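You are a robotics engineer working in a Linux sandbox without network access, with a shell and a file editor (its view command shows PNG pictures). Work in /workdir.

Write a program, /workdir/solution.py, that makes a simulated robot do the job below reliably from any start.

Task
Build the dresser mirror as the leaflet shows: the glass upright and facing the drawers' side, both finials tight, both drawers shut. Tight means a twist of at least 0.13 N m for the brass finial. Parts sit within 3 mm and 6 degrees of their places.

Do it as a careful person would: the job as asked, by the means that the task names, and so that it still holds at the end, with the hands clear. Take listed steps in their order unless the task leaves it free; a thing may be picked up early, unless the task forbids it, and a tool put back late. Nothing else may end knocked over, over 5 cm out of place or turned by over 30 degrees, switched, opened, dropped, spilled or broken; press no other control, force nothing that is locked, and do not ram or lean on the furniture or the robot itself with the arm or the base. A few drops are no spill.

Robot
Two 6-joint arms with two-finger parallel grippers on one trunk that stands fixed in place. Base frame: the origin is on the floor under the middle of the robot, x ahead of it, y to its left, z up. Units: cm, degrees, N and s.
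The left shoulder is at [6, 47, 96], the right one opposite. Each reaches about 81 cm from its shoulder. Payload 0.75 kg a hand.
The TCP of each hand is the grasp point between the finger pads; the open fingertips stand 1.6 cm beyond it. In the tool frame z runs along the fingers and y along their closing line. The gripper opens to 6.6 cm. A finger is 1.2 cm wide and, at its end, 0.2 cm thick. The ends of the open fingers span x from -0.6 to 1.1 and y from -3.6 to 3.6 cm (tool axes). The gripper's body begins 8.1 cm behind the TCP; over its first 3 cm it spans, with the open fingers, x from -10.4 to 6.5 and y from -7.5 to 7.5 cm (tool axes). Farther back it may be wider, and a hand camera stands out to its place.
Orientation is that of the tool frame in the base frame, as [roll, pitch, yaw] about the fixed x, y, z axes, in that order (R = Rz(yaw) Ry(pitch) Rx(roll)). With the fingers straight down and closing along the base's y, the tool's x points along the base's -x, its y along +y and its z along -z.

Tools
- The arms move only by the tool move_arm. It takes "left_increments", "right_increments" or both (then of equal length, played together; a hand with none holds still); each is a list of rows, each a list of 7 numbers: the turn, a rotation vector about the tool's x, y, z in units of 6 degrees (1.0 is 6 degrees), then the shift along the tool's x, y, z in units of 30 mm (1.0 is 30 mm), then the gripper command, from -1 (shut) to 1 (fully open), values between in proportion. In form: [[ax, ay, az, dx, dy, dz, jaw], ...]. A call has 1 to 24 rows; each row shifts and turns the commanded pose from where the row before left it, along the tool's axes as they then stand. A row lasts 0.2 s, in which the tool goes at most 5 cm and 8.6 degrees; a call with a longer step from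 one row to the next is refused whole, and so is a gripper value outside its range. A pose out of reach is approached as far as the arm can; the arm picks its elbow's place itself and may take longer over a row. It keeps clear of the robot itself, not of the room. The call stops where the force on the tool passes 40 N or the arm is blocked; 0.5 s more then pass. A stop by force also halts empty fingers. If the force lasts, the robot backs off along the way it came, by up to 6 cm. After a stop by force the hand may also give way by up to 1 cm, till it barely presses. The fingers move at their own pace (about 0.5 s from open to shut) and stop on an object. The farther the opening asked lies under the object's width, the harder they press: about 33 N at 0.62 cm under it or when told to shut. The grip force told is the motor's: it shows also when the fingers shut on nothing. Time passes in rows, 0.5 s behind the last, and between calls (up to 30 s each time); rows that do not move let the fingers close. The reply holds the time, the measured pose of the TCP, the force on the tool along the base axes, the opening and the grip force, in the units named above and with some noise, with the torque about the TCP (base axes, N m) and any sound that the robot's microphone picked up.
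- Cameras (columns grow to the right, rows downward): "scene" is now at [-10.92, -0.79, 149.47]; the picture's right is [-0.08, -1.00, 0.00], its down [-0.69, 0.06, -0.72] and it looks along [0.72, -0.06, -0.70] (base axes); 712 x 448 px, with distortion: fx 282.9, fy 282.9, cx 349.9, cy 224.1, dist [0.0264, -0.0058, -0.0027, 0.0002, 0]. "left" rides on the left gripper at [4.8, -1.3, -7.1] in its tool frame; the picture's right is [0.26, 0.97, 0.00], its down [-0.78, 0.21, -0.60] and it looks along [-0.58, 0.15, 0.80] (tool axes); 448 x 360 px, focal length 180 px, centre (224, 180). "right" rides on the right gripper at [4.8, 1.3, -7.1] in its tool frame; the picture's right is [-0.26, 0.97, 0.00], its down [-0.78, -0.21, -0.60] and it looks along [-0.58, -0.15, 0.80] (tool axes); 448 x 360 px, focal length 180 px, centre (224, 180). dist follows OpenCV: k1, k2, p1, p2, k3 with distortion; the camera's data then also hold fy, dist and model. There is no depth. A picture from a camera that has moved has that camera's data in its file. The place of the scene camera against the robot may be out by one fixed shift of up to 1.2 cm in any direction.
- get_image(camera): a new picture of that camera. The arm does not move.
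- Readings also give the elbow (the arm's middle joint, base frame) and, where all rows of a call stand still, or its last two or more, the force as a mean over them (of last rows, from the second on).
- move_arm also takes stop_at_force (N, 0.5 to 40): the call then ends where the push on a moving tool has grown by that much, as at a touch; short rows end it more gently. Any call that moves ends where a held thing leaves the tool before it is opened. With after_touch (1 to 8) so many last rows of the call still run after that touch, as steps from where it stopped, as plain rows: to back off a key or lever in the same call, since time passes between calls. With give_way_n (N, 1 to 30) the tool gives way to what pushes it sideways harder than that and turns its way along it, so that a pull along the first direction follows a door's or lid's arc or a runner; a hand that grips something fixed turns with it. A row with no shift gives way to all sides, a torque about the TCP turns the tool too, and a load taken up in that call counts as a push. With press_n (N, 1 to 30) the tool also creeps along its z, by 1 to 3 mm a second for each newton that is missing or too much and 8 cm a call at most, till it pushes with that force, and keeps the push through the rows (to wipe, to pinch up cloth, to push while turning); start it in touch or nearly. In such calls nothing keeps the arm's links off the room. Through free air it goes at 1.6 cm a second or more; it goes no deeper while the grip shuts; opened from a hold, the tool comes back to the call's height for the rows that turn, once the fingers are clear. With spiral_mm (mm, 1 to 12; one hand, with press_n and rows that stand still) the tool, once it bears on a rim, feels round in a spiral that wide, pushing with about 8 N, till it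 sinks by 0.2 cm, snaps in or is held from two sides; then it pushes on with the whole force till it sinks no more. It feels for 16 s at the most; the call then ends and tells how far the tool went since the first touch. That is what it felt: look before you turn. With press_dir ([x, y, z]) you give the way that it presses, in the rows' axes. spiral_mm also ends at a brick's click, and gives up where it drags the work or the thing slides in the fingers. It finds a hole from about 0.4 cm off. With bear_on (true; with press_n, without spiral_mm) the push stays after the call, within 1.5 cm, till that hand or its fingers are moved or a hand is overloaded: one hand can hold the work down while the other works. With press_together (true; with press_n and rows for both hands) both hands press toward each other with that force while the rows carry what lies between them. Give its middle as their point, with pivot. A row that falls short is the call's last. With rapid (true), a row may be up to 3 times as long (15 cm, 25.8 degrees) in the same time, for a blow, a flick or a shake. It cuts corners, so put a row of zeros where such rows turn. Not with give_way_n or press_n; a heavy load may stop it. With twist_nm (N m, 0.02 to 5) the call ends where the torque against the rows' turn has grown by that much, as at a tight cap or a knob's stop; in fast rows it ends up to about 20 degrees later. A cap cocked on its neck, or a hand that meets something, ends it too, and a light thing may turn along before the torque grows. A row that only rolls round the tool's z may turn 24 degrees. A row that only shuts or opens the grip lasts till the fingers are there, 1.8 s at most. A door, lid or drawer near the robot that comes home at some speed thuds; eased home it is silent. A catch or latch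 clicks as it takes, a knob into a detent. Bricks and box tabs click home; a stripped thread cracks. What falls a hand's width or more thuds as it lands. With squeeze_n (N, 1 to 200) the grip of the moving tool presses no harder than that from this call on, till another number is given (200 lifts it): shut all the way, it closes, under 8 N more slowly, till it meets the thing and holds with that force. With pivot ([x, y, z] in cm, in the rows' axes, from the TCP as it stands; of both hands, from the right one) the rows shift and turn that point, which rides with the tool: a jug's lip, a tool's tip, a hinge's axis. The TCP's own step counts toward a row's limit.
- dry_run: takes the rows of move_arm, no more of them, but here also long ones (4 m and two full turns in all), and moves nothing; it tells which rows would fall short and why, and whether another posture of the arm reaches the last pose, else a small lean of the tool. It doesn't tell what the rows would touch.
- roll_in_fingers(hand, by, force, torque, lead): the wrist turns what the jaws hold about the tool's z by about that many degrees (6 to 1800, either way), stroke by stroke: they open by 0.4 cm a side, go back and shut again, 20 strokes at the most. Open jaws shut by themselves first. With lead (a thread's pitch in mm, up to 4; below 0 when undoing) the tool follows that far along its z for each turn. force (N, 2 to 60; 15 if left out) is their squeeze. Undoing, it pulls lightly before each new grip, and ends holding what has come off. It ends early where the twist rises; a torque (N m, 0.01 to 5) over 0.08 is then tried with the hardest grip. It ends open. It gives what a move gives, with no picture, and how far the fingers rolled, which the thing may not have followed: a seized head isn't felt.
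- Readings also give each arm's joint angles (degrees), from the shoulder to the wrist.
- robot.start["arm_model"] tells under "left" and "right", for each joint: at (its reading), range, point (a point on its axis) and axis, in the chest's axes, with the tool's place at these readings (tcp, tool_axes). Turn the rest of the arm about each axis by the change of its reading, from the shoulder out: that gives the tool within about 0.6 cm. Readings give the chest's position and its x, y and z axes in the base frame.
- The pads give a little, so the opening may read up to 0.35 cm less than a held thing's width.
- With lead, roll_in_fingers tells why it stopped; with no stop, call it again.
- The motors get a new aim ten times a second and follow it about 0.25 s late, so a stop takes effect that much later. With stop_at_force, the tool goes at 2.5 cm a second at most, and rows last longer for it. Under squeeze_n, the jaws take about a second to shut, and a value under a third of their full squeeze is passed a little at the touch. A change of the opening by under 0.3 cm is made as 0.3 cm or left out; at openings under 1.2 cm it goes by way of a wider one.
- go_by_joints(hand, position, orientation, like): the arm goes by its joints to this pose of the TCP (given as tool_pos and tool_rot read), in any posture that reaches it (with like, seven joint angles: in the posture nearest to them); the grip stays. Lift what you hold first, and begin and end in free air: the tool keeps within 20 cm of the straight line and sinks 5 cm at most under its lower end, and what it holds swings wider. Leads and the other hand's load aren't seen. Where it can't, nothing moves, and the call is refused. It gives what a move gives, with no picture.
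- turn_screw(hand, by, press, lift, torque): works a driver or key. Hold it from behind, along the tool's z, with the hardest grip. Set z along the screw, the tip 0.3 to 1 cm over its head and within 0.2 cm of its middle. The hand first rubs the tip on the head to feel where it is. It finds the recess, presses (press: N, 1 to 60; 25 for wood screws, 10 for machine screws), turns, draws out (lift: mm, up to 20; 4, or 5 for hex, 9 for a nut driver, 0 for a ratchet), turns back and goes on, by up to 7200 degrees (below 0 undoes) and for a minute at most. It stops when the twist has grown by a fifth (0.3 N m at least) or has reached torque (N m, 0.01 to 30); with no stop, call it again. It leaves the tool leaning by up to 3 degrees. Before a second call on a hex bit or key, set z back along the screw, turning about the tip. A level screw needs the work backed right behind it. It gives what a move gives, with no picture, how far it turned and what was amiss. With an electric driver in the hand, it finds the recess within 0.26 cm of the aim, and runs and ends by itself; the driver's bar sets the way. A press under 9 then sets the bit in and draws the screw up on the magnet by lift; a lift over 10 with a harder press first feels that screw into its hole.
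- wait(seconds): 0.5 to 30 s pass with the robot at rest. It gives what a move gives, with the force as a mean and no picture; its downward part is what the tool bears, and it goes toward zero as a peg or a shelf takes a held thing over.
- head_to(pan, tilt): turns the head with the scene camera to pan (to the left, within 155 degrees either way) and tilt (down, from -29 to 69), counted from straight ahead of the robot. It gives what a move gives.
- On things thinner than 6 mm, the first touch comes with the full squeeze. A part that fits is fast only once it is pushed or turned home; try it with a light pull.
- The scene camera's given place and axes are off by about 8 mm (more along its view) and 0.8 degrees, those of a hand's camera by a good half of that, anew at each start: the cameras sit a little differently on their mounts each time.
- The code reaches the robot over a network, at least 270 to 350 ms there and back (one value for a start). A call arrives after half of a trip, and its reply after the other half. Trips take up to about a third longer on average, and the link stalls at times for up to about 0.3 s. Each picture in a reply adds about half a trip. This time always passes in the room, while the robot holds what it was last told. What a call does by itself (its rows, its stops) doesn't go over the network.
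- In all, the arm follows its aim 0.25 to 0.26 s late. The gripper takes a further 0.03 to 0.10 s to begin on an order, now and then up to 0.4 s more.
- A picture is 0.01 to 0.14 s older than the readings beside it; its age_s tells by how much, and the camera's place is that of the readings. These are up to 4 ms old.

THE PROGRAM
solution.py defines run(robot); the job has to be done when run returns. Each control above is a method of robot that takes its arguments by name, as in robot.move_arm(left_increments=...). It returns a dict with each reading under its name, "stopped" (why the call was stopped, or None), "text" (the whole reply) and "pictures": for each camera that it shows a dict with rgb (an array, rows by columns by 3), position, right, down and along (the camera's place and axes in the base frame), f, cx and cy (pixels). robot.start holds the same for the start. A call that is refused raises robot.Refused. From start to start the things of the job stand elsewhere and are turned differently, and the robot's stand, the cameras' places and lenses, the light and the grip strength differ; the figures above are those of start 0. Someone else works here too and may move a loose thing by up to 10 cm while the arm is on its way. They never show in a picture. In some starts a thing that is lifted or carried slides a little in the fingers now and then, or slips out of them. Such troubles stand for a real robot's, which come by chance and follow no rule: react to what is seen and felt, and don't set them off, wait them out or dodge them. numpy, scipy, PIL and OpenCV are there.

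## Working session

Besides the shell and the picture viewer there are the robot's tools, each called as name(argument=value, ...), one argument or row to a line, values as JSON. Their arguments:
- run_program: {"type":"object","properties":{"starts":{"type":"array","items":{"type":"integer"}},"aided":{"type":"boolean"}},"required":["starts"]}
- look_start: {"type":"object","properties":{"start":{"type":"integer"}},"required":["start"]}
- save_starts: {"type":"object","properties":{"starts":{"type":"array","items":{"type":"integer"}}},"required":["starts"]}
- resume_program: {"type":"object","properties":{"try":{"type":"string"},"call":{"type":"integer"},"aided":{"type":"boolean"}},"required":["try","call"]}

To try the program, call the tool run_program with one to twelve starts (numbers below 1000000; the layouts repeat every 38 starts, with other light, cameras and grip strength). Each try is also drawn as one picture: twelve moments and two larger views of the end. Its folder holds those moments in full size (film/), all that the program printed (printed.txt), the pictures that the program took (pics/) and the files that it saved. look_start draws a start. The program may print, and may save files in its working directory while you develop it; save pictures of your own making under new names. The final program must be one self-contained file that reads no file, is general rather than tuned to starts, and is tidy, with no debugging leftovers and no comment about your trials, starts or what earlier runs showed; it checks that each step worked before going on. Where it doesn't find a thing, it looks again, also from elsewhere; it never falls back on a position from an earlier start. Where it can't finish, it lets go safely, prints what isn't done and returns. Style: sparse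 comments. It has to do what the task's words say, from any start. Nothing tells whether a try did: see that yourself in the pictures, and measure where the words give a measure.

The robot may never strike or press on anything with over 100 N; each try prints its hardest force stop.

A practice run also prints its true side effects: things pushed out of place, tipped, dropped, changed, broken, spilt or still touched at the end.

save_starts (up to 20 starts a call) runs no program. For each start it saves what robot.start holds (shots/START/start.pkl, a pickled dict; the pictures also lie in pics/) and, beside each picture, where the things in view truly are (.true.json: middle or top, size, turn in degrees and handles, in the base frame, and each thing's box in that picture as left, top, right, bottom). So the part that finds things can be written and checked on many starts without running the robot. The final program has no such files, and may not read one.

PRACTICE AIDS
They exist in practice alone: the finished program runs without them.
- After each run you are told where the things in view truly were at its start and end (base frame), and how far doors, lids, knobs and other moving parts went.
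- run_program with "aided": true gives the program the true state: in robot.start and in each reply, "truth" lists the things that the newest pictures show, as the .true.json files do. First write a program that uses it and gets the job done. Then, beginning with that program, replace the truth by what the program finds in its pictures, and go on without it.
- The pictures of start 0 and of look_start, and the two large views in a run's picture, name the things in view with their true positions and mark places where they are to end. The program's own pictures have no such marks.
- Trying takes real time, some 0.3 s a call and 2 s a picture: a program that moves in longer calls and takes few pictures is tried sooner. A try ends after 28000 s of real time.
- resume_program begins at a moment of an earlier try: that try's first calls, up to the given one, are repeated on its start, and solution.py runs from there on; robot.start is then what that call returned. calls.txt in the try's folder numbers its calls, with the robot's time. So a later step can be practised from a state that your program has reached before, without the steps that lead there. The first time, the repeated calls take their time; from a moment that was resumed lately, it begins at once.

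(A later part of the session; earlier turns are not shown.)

```bash
cd /workdir; ls; ls runs; cd dev; wc -l src/*.py *.py; cat src/a_geometry.py src/b_solids.py src/c_parts.py
```

```text
dev
pics
runs
shots
solution.py
start0
002_start1
004_start33
005_start23
006_start2
006_start23
006_start5
006_start6
007_start2
007_start5
007_start6
008_start1
008_start11
008_start2
008_start4
008_start6
008_start8
  119 src/a_geometry.py
   99 src/b_solids.py
   80 src/c_parts.py
   70 src/d_robot.py
  132 src/e_vision.py
  195 src/f_belief.py
  124 src/g_arm.py
   96 src/i_world.py
   93 base0.py
   41 ex1.py
   63 ex2.py
   20 ex3.py
   31 ex4.py
   42 ex5.py
  106 fitdev.py
   18 hooks.py
   31 kin.py
   17 lib.py
   17 mont.py
   65 par.py
 1459 total
"""Builds the dresser mirror: uprights, mirror, crest rail, finials, drawers.

Parts are found by fitting solid models to the edges in the pictures. One Kalman filter holds the
parts' poses together with the errors of the arms and cameras. Units: cm, N, radians.
"""
import collections
import itertools
import math

import cv2
import numpy as np
from scipy import ndimage
from scipy.spatial.transform import Rotation

DEG = math.pi / 180
X, Y, Z = np.eye(3)


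# ---------------------------------------------------------------- geometry

def norm(v):
    return float(np.linalg.norm(v))


def unit(v):
    return np.asarray(v, float) / norm(v)


def rot(v):
    return cv2.Rodrigues(np.asarray(v, float))[0]


def rotvec(R):
    return Rotation.from_matrix(R).as_rotvec()


def pose(R=None, p=(0, 0, 0)):
    T = np.eye(4)
    if R is not None:
        T[:3, :3] = R
    T[:3, 3] = p
    return T


def shift(x=0.0, y=0.0, z=0.0):
    return pose(None, (x, y, z))


def turn(axis, angle):
    return pose(rot(np.asarray(axis, float) * angle))


def inv(T):
    out = np.zeros(T.shape)
    out[..., :3, :3] = np.swapaxes(T[..., :3, :3], -1, -2)
    out[..., :3, 3:] = -out[..., :3, :3] @ T[..., :3, 3:]
    out[..., 3, 3] = 1
    return out


def apply(T, points):
    """One point or an array of points under one pose or an array of poses."""
    points = np.asarray(points, float)
    offset = T[..., :3, 3] if points.ndim == 1 else T[..., None, :3, 3]
    return points @ np.swapaxes(T[..., :3, :3], -1, -2) + offset


def frame(z, x):
    """Rotation with the given z axis and its x axis as near to x as can be."""
    z = unit(z)
    x = unit(np.asarray(x, float) - z * np.dot(x, z))
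    return np.column_stack([x, np.cross(z, x), z])


def nudged(T, d):
    """T shifted by d[:3] and turned about its own origin by d[3:], both along the outer axes."""
    return pose(rot(d[3:]) @ T[:3, :3], T[:3, 3] + d[:3])


def gap(A, B):
    """The nudge that takes A to B."""
    return np.concatenate([B[:3, 3] - A[:3, 3], rotvec(B[:3, :3] @ A[:3, :3].T)])


def blend(A, B, t):
    return nudged(A, gap(A, B) * t)


def angle_between(a, b):
    return math.acos(np.clip(np.dot(unit(a), unit(b)), -1, 1))


def heading(v):
    return math.atan2(v[1], v[0])


def wrap(a):
    return (a + math.pi) % (2 * math.pi) - math.pi


def skew(v):
    return np.array([[0, -v[2], v[1]], [v[2], 0, -v[0]], [-v[1], v[0], 0]])
def adjoint(T):
    """Maps a small shift and turn along T's own axes to a twist about the base's origin."""
    R = T[:3, :3]
    return np.block([[R, skew(T[:3, 3]) @ R], [np.zeros((3, 3)), R]])


def spins(axis, angles):
    """Poses that turn about axis number 0, 1 or 2 by each of the angles."""
    angles = np.asarray(angles, float)
    T = np.tile(np.eye(4), angles.shape + (1, 1))
    i, j = (axis + 1) % 3, (axis + 2) % 3
    T[..., i, i] = T[..., j, j] = np.cos(angles)
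    T[..., j, i] = np.sin(angles)
    T[..., i, j] = -T[..., j, i]
    return T




# ---------------------------------------------------------------- solid models

NOTHING, WOOD, PALE, BRASS, BOARD, TABLE, HOLE, GLASS, ROBOT = range(9)


class Solid:
    """Convex body between two matching rings of corners."""

    def __init__(self, a, b, material):
        a, b = np.asarray(a, float), np.asarray(b, float)
        n = len(a)
        self.material = material
        self.corners = np.vstack([a, b])
        self.centre = self.corners.mean(0)
        self.radius = np.linalg.norm(self.corners - self.centre, axis=1).max()
        a2, b2 = np.roll(a, -1, 0), np.roll(b, -1, 0)
        normals = np.vstack([np.cross(a2 - b, b2 - a), np.cross(a, a2).sum(0), np.cross(b, b2).sum(0)])
        normals /= np.linalg.norm(normals, axis=1, keepdims=True)
        anchors = np.vstack([(a + a2 + b + b2) / 4, a[:1], b[:1]])
        self.normals = normals * np.sign(((anchors - self.centre) * normals).sum(1))[:, None]
        self.offsets = (self.normals * anchors).sum(1)
        self.edges = [e for i in range(n) for e in
                      ((a[i], b[i], i, (i - 1) % n), (a[i], a2[i], i, n), (b[i], b2[i], i, n + 1))]


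def box(x0, x1, y0, y1, z0, z1, material, taper=0.0):
    def ring(z, d):
        return [(x0 + d, y0 + d, z), (x1 - d, y0 + d, z), (x1 - d, y1 - d, z), (x0 + d, y1 - d, z)]
    return [Solid(ring(z0, 0), ring(z1, taper), material)]


def lathe(profile, material, at=np.eye(4), sides=16):
    t = np.arange(sides) * 2 * math.pi / sides
    rings = [apply(at, np.column_stack([r * np.cos(t), r * np.sin(t), np.full(sides, z)])) for z, r in profile]
    return [Solid(a, b, material) for a, b in zip(rings, rings[1:])]


def arch(half, thick, base, side, top, material):
    """Board standing in the xz plane whose top is a circular arc."""
    rise = top - side
    r = (half * half + rise * rise) / (2 * rise)
    outline = [(x, top - r + math.sqrt(r * r - x * x)) for x in np.linspace(-half, half, 11)]
    outline += [(half, base), (-half, base)]
    return [Solid(*[[(x, y, z) for x, z in outline] for y in (-thick / 2, thick / 2)], material)]


class Shape:
    """Solids with points strung along their edges."""

    def __init__(self, solids, spacing=0.2):
        self.solids = solids
        self.corners = np.vstack([s.corners for s in solids])
        self.low, self.high = self.corners.min(0), self.corners.max(0)
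        rows = []
        for s in solids:
            for p, q, f, g in s.edges:
                n = max(1, round(norm(q - p) / spacing + 0.013))
                t = (np.arange(n)[:, None] + 0.5) / n
                rest = np.concatenate([unit(q - p), s.normals[f], s.normals[g]])
                rows.append(np.hstack([p + t * (q - p), np.tile(rest, (n, 1))]))
        self.points, self.tangents, self.face_a, self.face_b = np.split(np.vstack(rows), 4, axis=1)
        self.sharp = (self.face_a * self.face_b).sum(1) < 0.8

    def outline(self, eye):
        """Indices of the points on creases or on the silhouette, as seen from eye."""
        a = ((eye - self.points) * self.face_a).sum(1) > 0
        b = ((eye - self.points) * self.face_b).sum(1) > 0
        return np.flatnonzero((a != b) | (a & self.sharp))

    def depth_inside(self, points):
        """How far each point lies inside the shape; negative outside."""
        return np.max([(s.offsets - points @ s.normals.T).min(1) for s in self.solids], axis=0)


def cast(items, eye, rays):
    """Distance, material, normal and item number of what each unit ray from eye meets first."""
    n = len(rays)
    depth, material, normal, owner = np.full(n, 1e4), np.zeros(n, int), np.zeros((n, 3)), np.full(n, -1)
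    for k, (shape, T) in enumerate(items):
        o, d = apply(inv(T), eye), rays @ T[:3, :3]
        for s in shape.solids:
            c = s.centre - o
            reach = c @ c - s.radius ** 2
            i = np.flatnonzero(d @ c > math.sqrt(reach)) if reach > 0 else np.arange(n)
            if not len(i):
                continue
            slope = d[i] @ s.normals.T
            slope[slope == 0] = 1e-12
            t = (s.offsets - s.normals @ o) / slope
            entering = np.where(slope < 0, t, -1e9)
            face = entering.argmax(1)
            near = entering[np.arange(len(i)), face]
            hit = (near > 0) & (near < np.where(slope > 0, t, 1e9).min(1)) & (near < depth[i])
            i = i[hit]
            depth[i], material[i], owner[i] = near[hit], s.material, k
            normal[i] = s.normals[face[hit]] @ T[:3, :3].T
    return depth, material, normal, owner
# ---------------------------------------------------------------- the kit

PLINTH_TOP, UPRIGHT_LENGTH, TENON, STUD, RAIL_BASE = 5.8, 16.5, 2.0, 2.4, 1.1
MORTISE_X, MORTISE_Y, GROOVE_END, PIN_Z = 8.8, 1.5, 8.72, 7.38
DRAWER_X, DRAWER_Z, DRAWER_LENGTH, PLINTH_FRONT = 3.5, 1.35, 8.6, -5.2
FINIAL_BELT, BOARD_THICKNESS = 2.1, 0.9
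BLOCKS = (25.03, 11.5)
BOTH = (-1, 1)


def plinth_solids():
    solids = box(-11.2, 11.2, -5.2, 5.2, 0.16, PLINTH_TOP, WOOD)
    for s in BOTH:
        x = s * MORTISE_X
        solids += box(x - 0.7, x + 0.7, MORTISE_Y - 0.7, MORTISE_Y + 0.7, 5.79, 5.805, HOLE)
        solids += box(s * 0.55, s * 6.47, -5.205, -5.19, 1.33, 4.77, HOLE)
    return solids


def upright_solids():
    """Origin at the tenon's shoulder, groove toward +x."""
    solids = box(-1.1, 1.1, -1, 1, 0, GROOVE_END, WOOD) + box(-1.1, 0.52, -1, 1, GROOVE_END, UPRIGHT_LENGTH, WOOD)
    for s in BOTH:
        solids += box(0.52, 1.1, s * 0.42, s, GROOVE_END, UPRIGHT_LENGTH, WOOD)
    solids += box(-0.73, 0.73, -0.73, 0.73, 0, -TENON, PALE, taper=0.05)
    return solids + lathe([(UPRIGHT_LENGTH, 0.26), (UPRIGHT_LENGTH + STUD, 0.26)], BRASS, sides=12)


def mirror_solids():
    """Origin at the middle of the lower edge, glass toward -y."""
    solids = arch(6.02, 1.28, 11.95, 13.04, 14.2, WOOD) + box(-6.02, 6.02, -0.65, 0.65, 0.1, 1.26, WOOD)
    solids += box(-6.02, 6.02, -0.1, 0, 1.26, 11.95, GLASS) + box(-6.02, 6.02, 0, 0.1, 1.26, 11.95, GLASS)
    for s in BOTH:
        solids += box(s * 6.02, s * 7.19, -0.7, 0.7, 0, 13.18, WOOD)
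        solids += lathe([(7.19, 0.26), (8.2, 0.26)], BRASS, shift(z=PIN_Z) @ turn(Y, s * 90 * DEG), 12)
    return solids


def rail_solids():
    solids = box(-10.4, 10.4, -1.2, 1.2, 0, RAIL_BASE, WOOD) + arch(4.91, 1.16, 1.05, RAIL_BASE, 3.6, WOOD)
    for s in BOTH:
        solids += lathe([(-0.005, 0.38), (RAIL_BASE + 0.005, 0.38)], HOLE, shift(s * MORTISE_X), 12)
    return solids


def drawer_solids():
    """Origin at the bottom behind the front panel, box toward +y."""
    solids = box(-3.2, 3.2, -0.6, 0, 0, 3.6, WOOD) + box(-2.74, 2.74, 0, DRAWER_LENGTH, 0, 0.4, PALE)
    solids += box(-2.74, 2.74, DRAWER_LENGTH - 0.4, DRAWER_LENGTH, 0, 3.1, PALE)
    for s in BOTH:
        solids += box(s * 2.34, s * 2.74, 0, DRAWER_LENGTH, 0, 3.1, PALE)
    knob = [(0, 0.25), (0.45, 0.25), (1.05, 0.6), (1.5, 0.52)]
    return solids + lathe(knob, BRASS, shift(0, -0.6, 1.82) @ turn(X, 90 * DEG), 12)


def finial_solids():
    """Origin in the middle of the foot."""
    body = [(0, 0.9), (0.35, 0.9), (0.7, 0.6), (1.55, 1.2), (2.65, 1.2), (3.0, 0.75), (3.25, 0.25), (3.5, 0.35),
            (3.7, 0.12)]
    return lathe(body, BRASS, sides=20) + lathe([(-0.005, 0.28), (0.01, 0.28)], HOLE, sides=12)


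def board_solids():
    """Origin in the middle of the top, x along it to the robot's right."""
    solids = box(-37, 37, -16, 16, -BOARD_THICKNESS, 0, BOARD)
    for x in (-29, -19):
        solids += box(x - 0.5, x + 0.5, -13, -3, 0, 0.8, PALE)
    for s, t in itertools.product(BOTH, BOTH):
        x = BLOCKS[0] + 5 * s
        solids += box(x - 0.8, x + 0.8, BLOCKS[1] + 0.75 * t, BLOCKS[1] + 1.96 * t, 0, 1.6, PALE)
    for x in (27, 33):
        solids += lathe([(0, 0.27), (1.0, 0.27)], PALE, shift(x, -9), 12)
    return solids


SHAPES = {"plinth": Shape(plinth_solids()), "upright": Shape(upright_solids()), "mirror": Shape(mirror_solids()),
          "rail": Shape(rail_solids()), "drawer": Shape(drawer_solids()), "finial": Shape(finial_solids(), 0.1),
          "board": Shape(board_solids(), 0.3)}
```

```bash
cd /workdir/dev; cat src/d_robot.py src/e_vision.py
```

```text
# ---------------------------------------------------------------- the robot's build

SIDES = {"left": 1, "right": -1}
LOWER = np.radians([-175, -104, 2, -175, -105, -175])
UPPER = np.radians([175, 70, 178, 175, 126, 175])
SHOULDER, ELBOW, FOREARM, HAND = np.array([6.0, 47.0, 96.0]), np.array([5.955, 0, 30.0]), 30.0, 19.975
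FLANGE = pose(rot(Y * 90 * DEG), (HAND, 0, 0))
FULL_OPENING = 6.6


def links(side, q):
    """Frames behind the six joints and the tool's frame, for one or many sets of joint angles."""
    q = np.moveaxis(np.asarray(q, float), -1, 0)
    steps = [shift(*SHOULDER * (1, side, 1)) @ spins(2, -side * q[0]), spins(1, q[1]),
             shift(*ELBOW) @ spins(1, q[2] - 90 * DEG), shift(FOREARM) @ spins(0, -side * q[3]),
             spins(1, q[4]), spins(0, -side * q[5]), FLANGE]
    return list(itertools.accumulate(steps, np.matmul))


def forward(side, q):
    return links(side, q)[-1]


def inverse(side, T):
    """Joint angles with the wrist bent forward, for one or many tool poses; NaN where out of reach."""
    w = T[..., :3, 3] - HAND * T[..., :3, 2] - SHOULDER * (1, side, 1)
    yaw, out, up = np.arctan2(w[..., 1], w[..., 0]), np.hypot(w[..., 0], w[..., 1]), w[..., 2]
    upper, span = norm(ELBOW), np.hypot(out, up)
    cosine = (upper ** 2 + span ** 2 - FOREARM ** 2) / (2 * upper * span)
    lean = np.arctan2(out, up) - np.arccos(np.clip(cosine, -1, 1))
    slope = np.arctan2(out - upper * np.sin(lean), up - upper * np.cos(lean))
    shoulder = lean - math.atan2(ELBOW[0], ELBOW[2])
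    M = inv(spins(2, yaw) @ spins(1, slope - 90 * DEG)) @ T @ inv(FLANGE)
    q = np.stack([-side * yaw, shoulder, slope - shoulder, -side * np.arctan2(M[..., 1, 0], -M[..., 2, 0]),
                  np.arccos(np.clip(M[..., 0, 0], -1, 1)), -side * np.arctan2(M[..., 0, 1], M[..., 0, 2])], axis=-1)
    return np.where((cosine < 1)[..., None], q, np.nan)


def screws(side, q):
    """Twist of the tool about the base's origin for each joint, as columns."""
    frames = links(side, q)
    axes = np.array([sign * T[:3, k] for T, k, sign in zip(frames, (2, 1, 1, 0, 1, 0), (-side, 1, 1, -side, 1, -side))])
    return np.hstack([np.cross([T[:3, 3] for T in frames[:6]], axes), axes]).T


def camera_mount(side):
    return pose(frame([-0.5765, 0.153 * side, 0.803], [0.256 * side, 0.9665, 0]), (4.84, -1.22 * side, -7.14))


def finger_shape(s):
    """The finger on side s of the tool's y, with the jaws shut."""
    tip = [(0.15, -0.11 * s, 1.94), (0.81, -0.11 * s, 1.65), (0.81, 0.01 * s, 1.65), (0.15, 0.01 * s, 1.94)]
    root = [(-1.82, 0.43 * s, -3.5), (1.83, 0.43 * s, -3.5), (1.83, 2.34 * s, -3.5), (-1.82, 2.34 * s, -3.5)]
    return Shape([Solid(tip, root, ROBOT)])


def knuckle_shape(s):
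    side_view = [(-1.9, -3.2), (1.8, -3.2), (2.4, -4.4), (2.5, -5.2), (2.2, -8.1), (-2.4, -8.1), (-2.4, -5.4)]
    return Shape([Solid(*[[(x, s * y, z) for x, z in side_view] for y in (0.35, 2.7)], ROBOT)], 10)


FINGERS = {s: finger_shape(s) for s in BOTH}
KNUCKLES = {s: knuckle_shape(s) for s in BOTH}
HAND_BOXES = [(-2.7, 2.7, -7.5, 7.5, -11.1, -8.1), (2.7, 6.5, -3.2, 3.2, -10.5, -6.2),
              (-11.5, -2.7, -2.3, 2.3, -15, -9.0), (-2.7, 2.7, -2.7, 2.7, -22, -11.1)]
FOREARM_BOX, UPPER_ARM_BOX = (-32, 2, -3.5, 3.5, -3.5, 3.5), (-3, 8, -4, 4, -3, 33)
HAND_SHAPE = Shape([s for b in HAND_BOXES for s in box(*b, ROBOT)], 10)
FOREARM_SHAPE = Shape(box(*FOREARM_BOX, ROBOT), 10)


# ---------------------------------------------------------------- pictures

DIRECTIONS = 12
GREY, RED, BUFF, YELLOW, ANY = range(5)
HUE = np.array([ANY, RED, BUFF, YELLOW, GREY, BUFF, RED, ANY, GREY])


def soft_step(x):
    return 0.5 + 0.5 * np.tanh(x)


class Picture:
    def __init__(self, data):
        self.rgb, self.f = data["rgb"], data["f"]
        self.centre = np.array([data["cx"], data["cy"]]) - 0.5
        self.told = pose(frame(data["along"], data["right"]), data["position"])
        self.height, self.width = self.rgb.shape[:2]
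        if "dist" in data:
            lens, ideal = [np.array([[self.f, 0, self.centre[0]], [0, fy, self.centre[1]], [0, 0, 1]])
                           for fy in (data["fy"], self.f)]
            maps = cv2.initUndistortRectifyMap(lens, data["dist"], None, ideal, (self.width, self.height), cv2.CV_32F)
            self.rgb = cv2.remap(self.rgb, *maps, cv2.INTER_CUBIC, borderMode=cv2.BORDER_REPLICATE)
        self.smooth = cv2.GaussianBlur(self.rgb.astype(np.float32), (0, 0), 0.6)
        self.edge_maps, self.hues = self.oriented_edges(), None

    def sort_colours(self, white):
        """How likely each pixel is grey, red, buff or yellow, given the colour of the grey board."""
        L = np.log(cv2.GaussianBlur(self.smooth, (0, 0), 0.5) / np.float32(white) + 0.04)
        a, b = L[..., 0] - L[..., 1], L[..., 1] - L[..., 2]
        angle = np.arctan2(a, b) / DEG
        red, yellow = soft_step((angle - 43) / 4), soft_step((24.5 - angle) / 3)
        vivid = soft_step((a + b - 0.32 + 0.1 * red) / 0.08)
        self.hues = np.array([1 - vivid, vivid * red, vivid * (1 - red - yellow), vivid * yellow, 0 * a])

    def contrast(self, uv, inward, hue):
        """How much more of the hue lies just inside each edge point than just outside."""
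        return self.hues[(hue, *self.pixels(uv + 1.6 * inward))] - self.hues[(hue, *self.pixels(uv - 1.6 * inward))]

    def evidence(self, uv, direction, inward, hue):
        return self.edge_maps[(direction, *self.pixels(uv))] + 0.4 * self.contrast(uv, inward, hue)

    def oriented_edges(self):
        """For each direction, how clearly an edge with that normal passes each pixel, from 0 to 1."""
        gx, gy = [cv2.Sobel(self.smooth, cv2.CV_32F, *d, scale=1 / 8) for d in ((1, 0), (0, 1))]
        level = (cv2.blur(self.smooth.mean(2), (5, 5)) + 30) ** 2
        xx, xy, yy = [cv2.GaussianBlur((a * b).sum(2), (0, 0), 0.8) / level for a, b in ((gx, gx), (gx, gy), (gy, gy))]
        maps = []
        for k in range(DIRECTIONS):
            c, s = math.cos(k * math.pi / DIRECTIONS), math.sin(k * math.pi / DIRECTIONS)
            across = c * c * xx + 2 * c * s * xy + s * s * yy
            v = np.maximum(across - 4 * (xx + yy - across), 0)
            maps.append(cv2.GaussianBlur(v / (v + 0.08 ** 2), (0, 0), 1.0))
        return np.array(maps)

    def project(self, camera, points):
        local = apply(inv(camera), points)
        return local[..., :2] / np.maximum(local[..., 2:], 0.5) * self.f + self.centre

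    def rays(self, camera, uv):
        d = np.column_stack([(uv - self.centre) / self.f, np.ones(len(uv))])
        return d / np.linalg.norm(d, axis=1, keepdims=True) @ camera[:3, :3].T

    def contains(self, uv, margin=4):
        return ((uv > margin) & (uv < (self.width - 1 - margin, self.height - 1 - margin))).all(-1)

    def pixels(self, uv):
        """Row and column indices."""
        return (np.clip(uv[..., 1] + 0.5, 0, self.height - 1).astype(int),
                np.clip(uv[..., 0] + 0.5, 0, self.width - 1).astype(int))

    def pixel_jacobian(self, camera, points):
        """How each point's pixel moves with a twist of the point: points x 2 x 6."""
        local = apply(inv(camera), points)
        depth = local[:, 2, None, None]
        g = self.f / depth * np.concatenate([np.tile(np.eye(2), (len(local), 1, 1)), -local[:, :2, None] / depth], 2)
        g = g @ camera[:3, :3].T
        return np.concatenate([g, np.cross(points[:, None], g)], 2)

    def nearest_edge(self, uv, normal, hue, spread):
        """Offset along each inward normal to the likeliest edge in the picture, and its weight from 0 to 1."""
        reach = math.ceil(2.5 * spread) + 1
        steps = np.arange(-reach, reach + 0.1, 0.5)
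        line = uv[:, None] + steps[:, None] * normal[:, None]
        tangent = normal[:, None, ::-1] * (1, -1)
        colours = np.mean([cv2.remap(self.smooth, (line + a * tangent).astype(np.float32), None, cv2.INTER_LINEAR,
                                     borderMode=cv2.BORDER_REPLICATE) for a in (-1.2, 0, 1.2)], axis=0)
        level = ndimage.uniform_filter1d(colours.mean(2), 9, axis=1)[:, 1:-1] + 30
        slope = np.linalg.norm(colours[:, 2:] - colours[:, :-2], axis=2) / level
        before, here, after, steps = slope[:, :-2], slope[:, 1:-1], slope[:, 2:], steps[2:-2]
        weight = ((here >= before) & (here > after)) * here ** 2 / (here ** 2 + 0.1 ** 2)
        contrast = self.contrast(line[:, 2:-2], normal[:, None], hue[:, None])
        weight = weight * np.exp(-0.5 * (steps / spread) ** 2) * np.clip(0.5 + contrast, 0, 1)
        best = np.arange(len(uv)), weight.argmax(1)
        fraction = (before - after)[best] / np.minimum((before - 2 * here + after)[best], -1e-6)
        return steps[best[1]] + 0.25 * np.clip(fraction, -1, 1), weight[best]


class Outline:
    """The visible edge points of item number k among the placed shapes."""

    def __init__(self, picture, camera, items, k):
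        shape, T = items[k]
        eye = camera[:3, 3]
        i = shape.outline(apply(inv(T), eye))
        points = apply(T, shape.points[i])
        uv = picture.project(camera, points)
        tangent = picture.project(camera, points + 0.02 * shape.tangents[i] @ T[:3, :3].T) - uv
        tangent /= np.linalg.norm(tangent, axis=1, keepdims=True) + 1e-9
        ok = picture.contains(uv) & ((points - eye) @ camera[:3, 2] > 1)
        i, uv, distance = i[ok], uv[ok], np.linalg.norm(points[ok] - eye, axis=1)
        normal = tangent[ok, ::-1] * (-1, 1)
        rays = picture.rays(camera, np.vstack([uv + a * normal for a in (-0.4, 0.4, -3, 3)]))
        depth, material, facing, owner = [a.reshape(4, len(i), *a.shape[1:]) for a in cast(items, eye, rays)]
        slack = 0.08 + 2.5 * distance / picture.f + 0.3 * ~shape.sharp[i]
        inner = (owner[:2] == k) & (np.abs(depth[:2] - distance) < slack)
        own = inner.any(0) & (depth[:2].min(0) > distance - slack)
        silhouette = material[0] != material[1]
        if shape.solids[0].material == ROBOT:
            ok = own & silhouette
        else:
            crease = ((facing[0] * facing[1]).sum(1) < 0.75) | (np.abs(depth[0] - depth[1]) > 2 * slack)
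            ok = own & (silhouette | crease) & (material != ROBOT).all(0)
        direction = np.round(np.arctan2(normal[:, 1], normal[:, 0]) / math.pi * DIRECTIONS).astype(int) % DIRECTIONS
        cell = np.column_stack([np.floor(uv / 2), direction // 3])
        ok = np.flatnonzero(ok)[np.unique(cell[ok], axis=0, return_index=True)[1]]
        self.points, self.direction = shape.points[i[ok]], direction[ok]
        self.normal = np.where(inner[1, ok, None], normal[ok], -normal[ok])
        self.clearness = np.where(silhouette[ok], 1, 0.3)
        hues = HUE[material[:2, ok]]
        self.hue = np.where(hues[0] == hues[1], ANY, np.where(inner[1, ok], hues[1], hues[0]))
```

```bash
cd /workdir/dev; cat src/f_belief.py src/g_arm.py
```

```text
# ---------------------------------------------------------------- what is known, and how well

def spread6(cm, degrees):
    return np.concatenate([np.broadcast_to(cm, 3), np.broadcast_to(degrees, 3) * DEG])


class Belief:
    """Joint covariance of the nodes, which keep their own means."""

    def __init__(self):
        self.P, self.nodes = np.zeros((0, 0)), []

    def enrol(self, node, sd):
        n = len(self.P)
        self.P = np.pad(self.P, (0, len(sd)))
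        self.P[n:, n:] = np.diag(np.square(sd))
        self.nodes.append(node)
        return slice(n, n + len(sd))

    def save(self):
        return self.P.copy(), [node.mean for node in self.nodes]

    def restore(self, saved, step=None):
        self.P = saved[0].copy()
        for node, mean in zip(self.nodes, saved[1]):
            node.mean = mean
            if step is not None:
                node.nudge(step[node.slot])

    def remap(self, slot, rows, noise=0):
        """The errors in slot become rows times all errors, plus new noise."""
        F = np.eye(len(self.P))
        F[slot] = rows
        self.P = F @ self.P @ F.T
        self.P[slot, slot] += noise

    def select(self, slot):
        return np.eye(len(self.P))[slot]


class Frame:
    """An uncertain pose on a parent, or in the base frame."""

    def __init__(self, belief, parent, mean, sd):
        self.belief, self.parent, self.mean = belief, parent, mean
        self.slot = belief.enrol(self, sd)

    def pose(self):
        return self.parent.pose() @ self.mean if self.parent else self.mean

    def jacobian(self):
        own = adjoint(self.pose()) @ self.belief.select(self.slot)
        return own + self.parent.jacobian() if self.parent else own

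    def nudge(self, d):
        self.mean = self.mean @ pose(rot(d[3:]), d[:3])

    def attach(self, parent):
        T = self.pose()
        self.belief.remap(self.slot, adjoint(inv(T)) @ (self.jacobian() - parent.jacobian()))
        self.parent, self.mean = parent, inv(parent.pose()) @ T

    def loosen(self, sd, axes=np.eye(4), keep=np.ones(6)):
        """Adds doubt along axes given in the frame itself; where keep is 0 the old doubt is dropped."""
        A = adjoint(axes)
        rows = A @ np.diag(keep) @ adjoint(inv(axes)) @ self.belief.select(self.slot)
        self.belief.remap(self.slot, rows, A @ np.diag(np.square(sd)) @ A.T)

    def reset(self, parent, mean, sd, axes=np.eye(4)):
        self.parent, self.mean = parent, mean
        self.loosen(sd, axes, np.zeros(6))


class Joints:
    """An arm's true tool pose: its readings plus lasting and passing errors of the joints."""

    LASTING = np.radians([1.3, 0.4, 0.6, 2.8, 1.0, 2.5])
    PASSING = np.radians([0.12, 0.12, 0.2, 0.25, 0.25, 0.25])

    def __init__(self, belief, side):
        self.belief, self.side, self.mean, self.read = belief, side, np.zeros(12), None
        self.slot = belief.enrol(self, np.concatenate([self.LASTING, self.PASSING]))

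    def error(self):
        return self.mean[:6] + self.mean[6:]

    def angles(self):
        return self.read + self.error()

    def pose(self):
        return forward(self.side, self.angles())

    def jacobian(self):
        return np.tile(screws(self.side, self.angles()), 2) @ self.belief.select(self.slot)

    def nudge(self, d):
        self.mean = self.mean + d

    def take_reading(self, q):
        if self.read is not None:
            fade = math.exp(-np.abs(q - self.read).sum() / (60 * DEG))
            keep = np.repeat([1, fade], 6)
            noise = np.concatenate([np.zeros(6), self.PASSING ** 2 * (1 - fade ** 2)])
            self.belief.remap(self.slot, keep[:, None] * self.belief.select(self.slot), np.diag(noise))
            self.mean = self.mean * keep
        self.read = q


Support = collections.namedtuple("Support", "share amount merit")


class Fit:
    """Moves the belief to where the outlines of some frames lie on the edges of one picture."""

    def __init__(self, picture, camera, placed, frames):
        self.picture, self.camera, self.placed, self.belief = picture, camera, placed, camera.belief
        self.saved, self.frames, self.support = self.belief.save(), frames, {}
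        self.step = np.zeros(len(self.belief.P))
        self.trace()
        if self.outlines and self.search():
            self.trace()
        for spread in (2.0, 1.3, 0.9):
            self.refine(spread)
        self.trace()
        for spread in (0.9, 0.7, 0.7):
            information = self.refine(spread)
        P = self.belief.P @ np.linalg.inv(np.eye(len(self.step)) + information @ self.belief.P)
        self.belief.P = (P + P.T) / 2

    def undo(self):
        self.belief.restore(self.saved)

    def trace(self):
        frames, items = self.placed()
        C = self.camera.pose()
        found = {f: Outline(self.picture, C, items, frames.index(f)) for f in self.frames}
        self.outlines = {f: o for f, o in found.items() if len(o.points) >= 8}

    def linearise(self, f):
        C, points = self.camera.pose(), apply(f.pose(), self.outlines[f].points)
        return (points, self.picture.project(C, points), self.picture.pixel_jacobian(C, points),
                f.jacobian() - self.camera.jacobian())

    def search(self):
        """Random search along the directions in which the doubt moves the outlines by a pixel or more."""
        rng = np.random.default_rng(0)
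        values, vectors = np.linalg.eigh(self.belief.P)
        root = vectors * np.sqrt(np.maximum(values, 0))
        shares = np.sqrt([len(o.points) for o in self.outlines.values()])
        columns = []
        for (f, o), share in zip(self.outlines.items(), shares / shares.sum()):
            _, uv, G, D = self.linearise(f)
            i = rng.permutation(len(uv))[:int(300 * share) + 1]
            columns.append((uv[i], G[i] @ D @ root, o.direction[i], o.normal[i], o.hue[i]))
        uv, A, *kind = [np.concatenate(c) for c in zip(*columns)]
        _, sizes, axes = np.linalg.svd(A.reshape(-1, A.shape[2]) / math.sqrt(len(uv)), full_matrices=False)
        if sizes[0] < 1.2:
            return False
        axes = axes[:8][sizes[:8] > 0.4]
        A = A @ axes.T

        def score(z):
            return self.picture.evidence(uv + np.tensordot(z, A, (1, 2)), *kind).mean(1) - 0.004 * (z ** 2).sum(1)

        z = 1.2 * rng.normal(size=(4000, len(axes)))
        for width in (0.4, 0.25, 0.15, 0.08, 0.04):
            z = z[np.argsort(-score(z))[:40]]
            z = np.vstack([z, np.repeat(z, 30, 0) + width * rng.normal(size=(1200, len(axes)))])
        self.step = root @ axes.T @ z[score(z).argmax()]
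        self.belief.restore(self.saved, self.step)
        return True

    def refine(self, spread):
        n, C = len(self.step), self.camera.pose()
        information, pull, self.support = np.zeros((n, n)), np.zeros(n), {}
        for f, o in self.outlines.items():
            points, uv, G, D = self.linearise(f)
            J = np.einsum("ni,nij->nj", o.normal, G)
            offset, weight = self.picture.nearest_edge(uv, o.normal, o.hue, spread)
            self.support[f] = Support(np.average(weight > 0.1, weights=o.clearness), o.clearness.sum(),
                                      (self.picture.evidence(uv, o.direction, o.normal, o.hue) - 0.3).sum())
            JW = J.T * weight / (1 + (1.5 * offset / spread) ** 2) / spread ** 2
            # The edges of one part share their errors, so many points must not make it too sure.
            middle = points.mean(0)
            distance = norm(middle - C[:3, 3])
            shared = adjoint(pose(C[:3, :3], middle)) * spread6(distance * np.array([0.2, 0.2, 0.45]) / self.picture.f, 0.12)
            damping = np.linalg.inv(np.eye(6) + JW @ J @ shared @ shared.T)
            information += D.T @ damping @ JW @ J @ D
            pull += D.T @ damping @ JW @ (offset + J @ D @ self.step)
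        P = self.belief.P
        self.step = P @ np.linalg.solve(np.eye(n) + information @ P, pull)
        self.belief.restore(self.saved, self.step)
        return information


# ---------------------------------------------------------------- moving the arms

class Trouble(Exception):
    """A step could not be planned or did not work."""


class Arm:
    """Steers one arm by true joint angles, making up for its sag and friction."""

    def __init__(self, world, name):
        self.world, self.name, self.side = world, name, SIDES[name]
        belief = world.belief
        self.joints = Joints(belief, self.side)
        self.camera = Frame(belief, self.joints, camera_mount(self.side), spread6(0.3, 0.45))
        self.fingers = {s: Frame(belief, self.joints, np.eye(4), spread6((0.001, 0.02, 0.001), 0.001)) for s in BOTH}
        self.aim, self.lead, self.trim = None, np.zeros(6), np.zeros((2, 6))
        self.jaw = self.opening = FULL_OPENING
        self.held = self.force = self.squeeze = None

    def take_reading(self, reply):
        R = Rotation.from_euler("xyz", reply[self.name + "_tool_rot"], degrees=True).as_matrix()
        coarse = np.radians(np.delete(reply[self.name + "_joint angles"], 2))
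        fine = inverse(self.side, pose(R, reply[self.name + "_tool_pos"]))
        self.joints.take_reading(fine if np.abs(fine - coarse).max() < 1.5 * DEG else coarse)
        self.opening, self.squeeze = reply[self.name + "_grip_width"], reply[self.name + "_finger_force"]
        self.force = np.array(reply[self.name + "_contact_force"])
        for s, finger in self.fingers.items():
            finger.mean = shift(y=s * self.opening / 2)
        if self.aim is None:
            self.aim = self.joints.read - self.yielding(self.joints.read)[0]

    def angles(self):
        return self.joints.angles()

    def pose(self):
        return self.joints.pose()

    def yielding(self, q):
        """How far each joint sags under gravity, and how far it trails for friction."""
        frames, S = links(self.side, q), screws(self.side, q)
        load = np.zeros(6)
        for joints, mass, point in ((2, 0.5, frames[2][:3, 3]), (3, 0.5, frames[3][:3, 3]),
                                    (6, 1.0, apply(frames[6], (0, 0, -10)))):
            load[:joints] -= mass / 30 * (S[2] + np.cross(S[3:].T, point)[:, 2])[:joints]
        return SAG * load, FRICTION + LOAD_FRICTION * np.abs(load)

    def rows_to(self, aim):
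        """Rows that take the command to these joint angles."""
        step = inv(forward(self.side, self.aim)) @ forward(self.side, aim)
        turned = rotvec(step[:3, :3])
        if norm(turned) > 8.4 * DEG or norm(step[:3, 3]) > 4.9:
            return self.rows_to((self.aim + aim) / 2) + self.rows_to(aim)
        self.aim = aim
        return [[*(turned / (6 * DEG)).tolist(), *(step[:3, 3] / 3).tolist(), 2 * self.jaw / FULL_OPENING - 1]]

    def follow(self, path, still=0, **options):
        """Plays true joint angles, one set a row. Returns why the robot stopped early, or None."""
        rows, turning_point = [], self.joints.read
        for q in np.asarray(path) - self.joints.error():
            moves = (np.abs(q - turning_point) > 0.05 * DEG) | ((q - turning_point) * self.lead > 0)
            self.lead = np.where(moves, np.sign(q - turning_point), self.lead)
            self.trim *= math.exp(-np.abs(q - turning_point).sum() / (90 * DEG))
            turning_point = np.where(moves, q, turning_point)
            sag, friction = self.yielding(q)
            rows += self.rows_to(q - sag + self.lead * friction + np.where(self.lead > 0, *self.trim))
        return self.play(rows + self.rows_to(self.aim) * still, **options)

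    def play(self, rows, **options):
        for i in range(0, len(rows), 24):
            reply = self.world.call("move_arm", **{self.name + "_increments": rows[i:i + 24]}, **options)
            if reply["stopped"]:
                self.aim = self.joints.read
                return reply["stopped"]
        return None

    def learn(self, target):
        """Remembers how far the joints have missed target in free air, and returns that miss."""
        miss = np.clip(target - self.angles(), -DEG, DEG)
        self.trim += miss * np.where(np.array([self.lead > 0, self.lead <= 0]), 1, 0.4)
        return miss

    def settle(self, target, tolerance=0.1, point=(0, 0, 0)):
        """Corrects the joints until a point of the tool lies within tolerance of where target puts it."""
        goal = apply(forward(self.side, target), point)
        for _ in range(6):
            miss = self.learn(target)
            if norm(apply(self.pose(), point) - goal) < tolerance and np.abs(miss).max() < 0.2 * DEG + 0.02 * tolerance:
                break
            self.follow([target - miss * 0.6, target - miss * 0.2, target], still=1)

    def paced(self, corners, cm=4.2, degrees=7.5):
        """Rows along straight pieces in joint space, starting and ending gently."""
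        q = np.vstack([np.linspace(a, b, 12, endpoint=False) for a, b in zip(corners, corners[1:])] + [corners[-1]])
        T = forward(self.side, q)
        turned = Rotation.from_matrix((inv(T[:-1]) @ T[1:])[:, :3, :3]).magnitude()
        cost = np.max([np.linalg.norm(np.diff(T[:, :3, 3], axis=0), axis=1) / cm, turned / (degrees * DEG),
                       np.abs(np.diff(q, axis=0)).max(1) / (1.5 * degrees * DEG)], axis=0)
        way = np.concatenate([[0], np.cumsum(cost + 1e-9)])
        count = math.ceil(way[-1] + 2.5)
        speed = np.minimum(1, np.minimum(np.arange(1, count + 1) / 3, np.arange(count, 0, -1) / 4))
        marks = np.cumsum(speed) / speed.sum() * way[-1]
        return np.column_stack([np.interp(marks, way, column) for column in q.T])

    def line(self, goal, cm=1.0, degrees=5.0, start=None):
        """Rows of true joint angles along the straight way to a tool pose."""
        start = self.pose() if start is None else start
        d = gap(start, goal)
        count = math.ceil(max(norm(d[:3]) / cm, norm(d[3:]) / (degrees * DEG), 1))
        marks = [*(np.arange(1, count + 1) - 0.35) / count, 1]
        path = inverse(self.side, np.array([nudged(start, d * t) for t in marks]))
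        if np.isnan(path).any() or np.abs(np.diff(np.vstack([inverse(self.side, start), path]), axis=0)).max() > 1:
            raise Trouble(f"the {self.name} arm cannot reach along its way")
        return path

    def set_jaw(self, opening, **options):
        self.jaw = float(np.clip(opening, 0, FULL_OPENING))
        self.play(self.rows_to(self.aim) * 2, **options)


SAG = np.radians([0, 0.3, 0.25, 1.0, 0.7, 0])
FRICTION = np.radians([0.12, 0.35, 0.1, 0.12, 0.15, 0.12])
LOAD_FRICTION = np.radians([0, 0.17, 0.1, 0, 0, 0])
```

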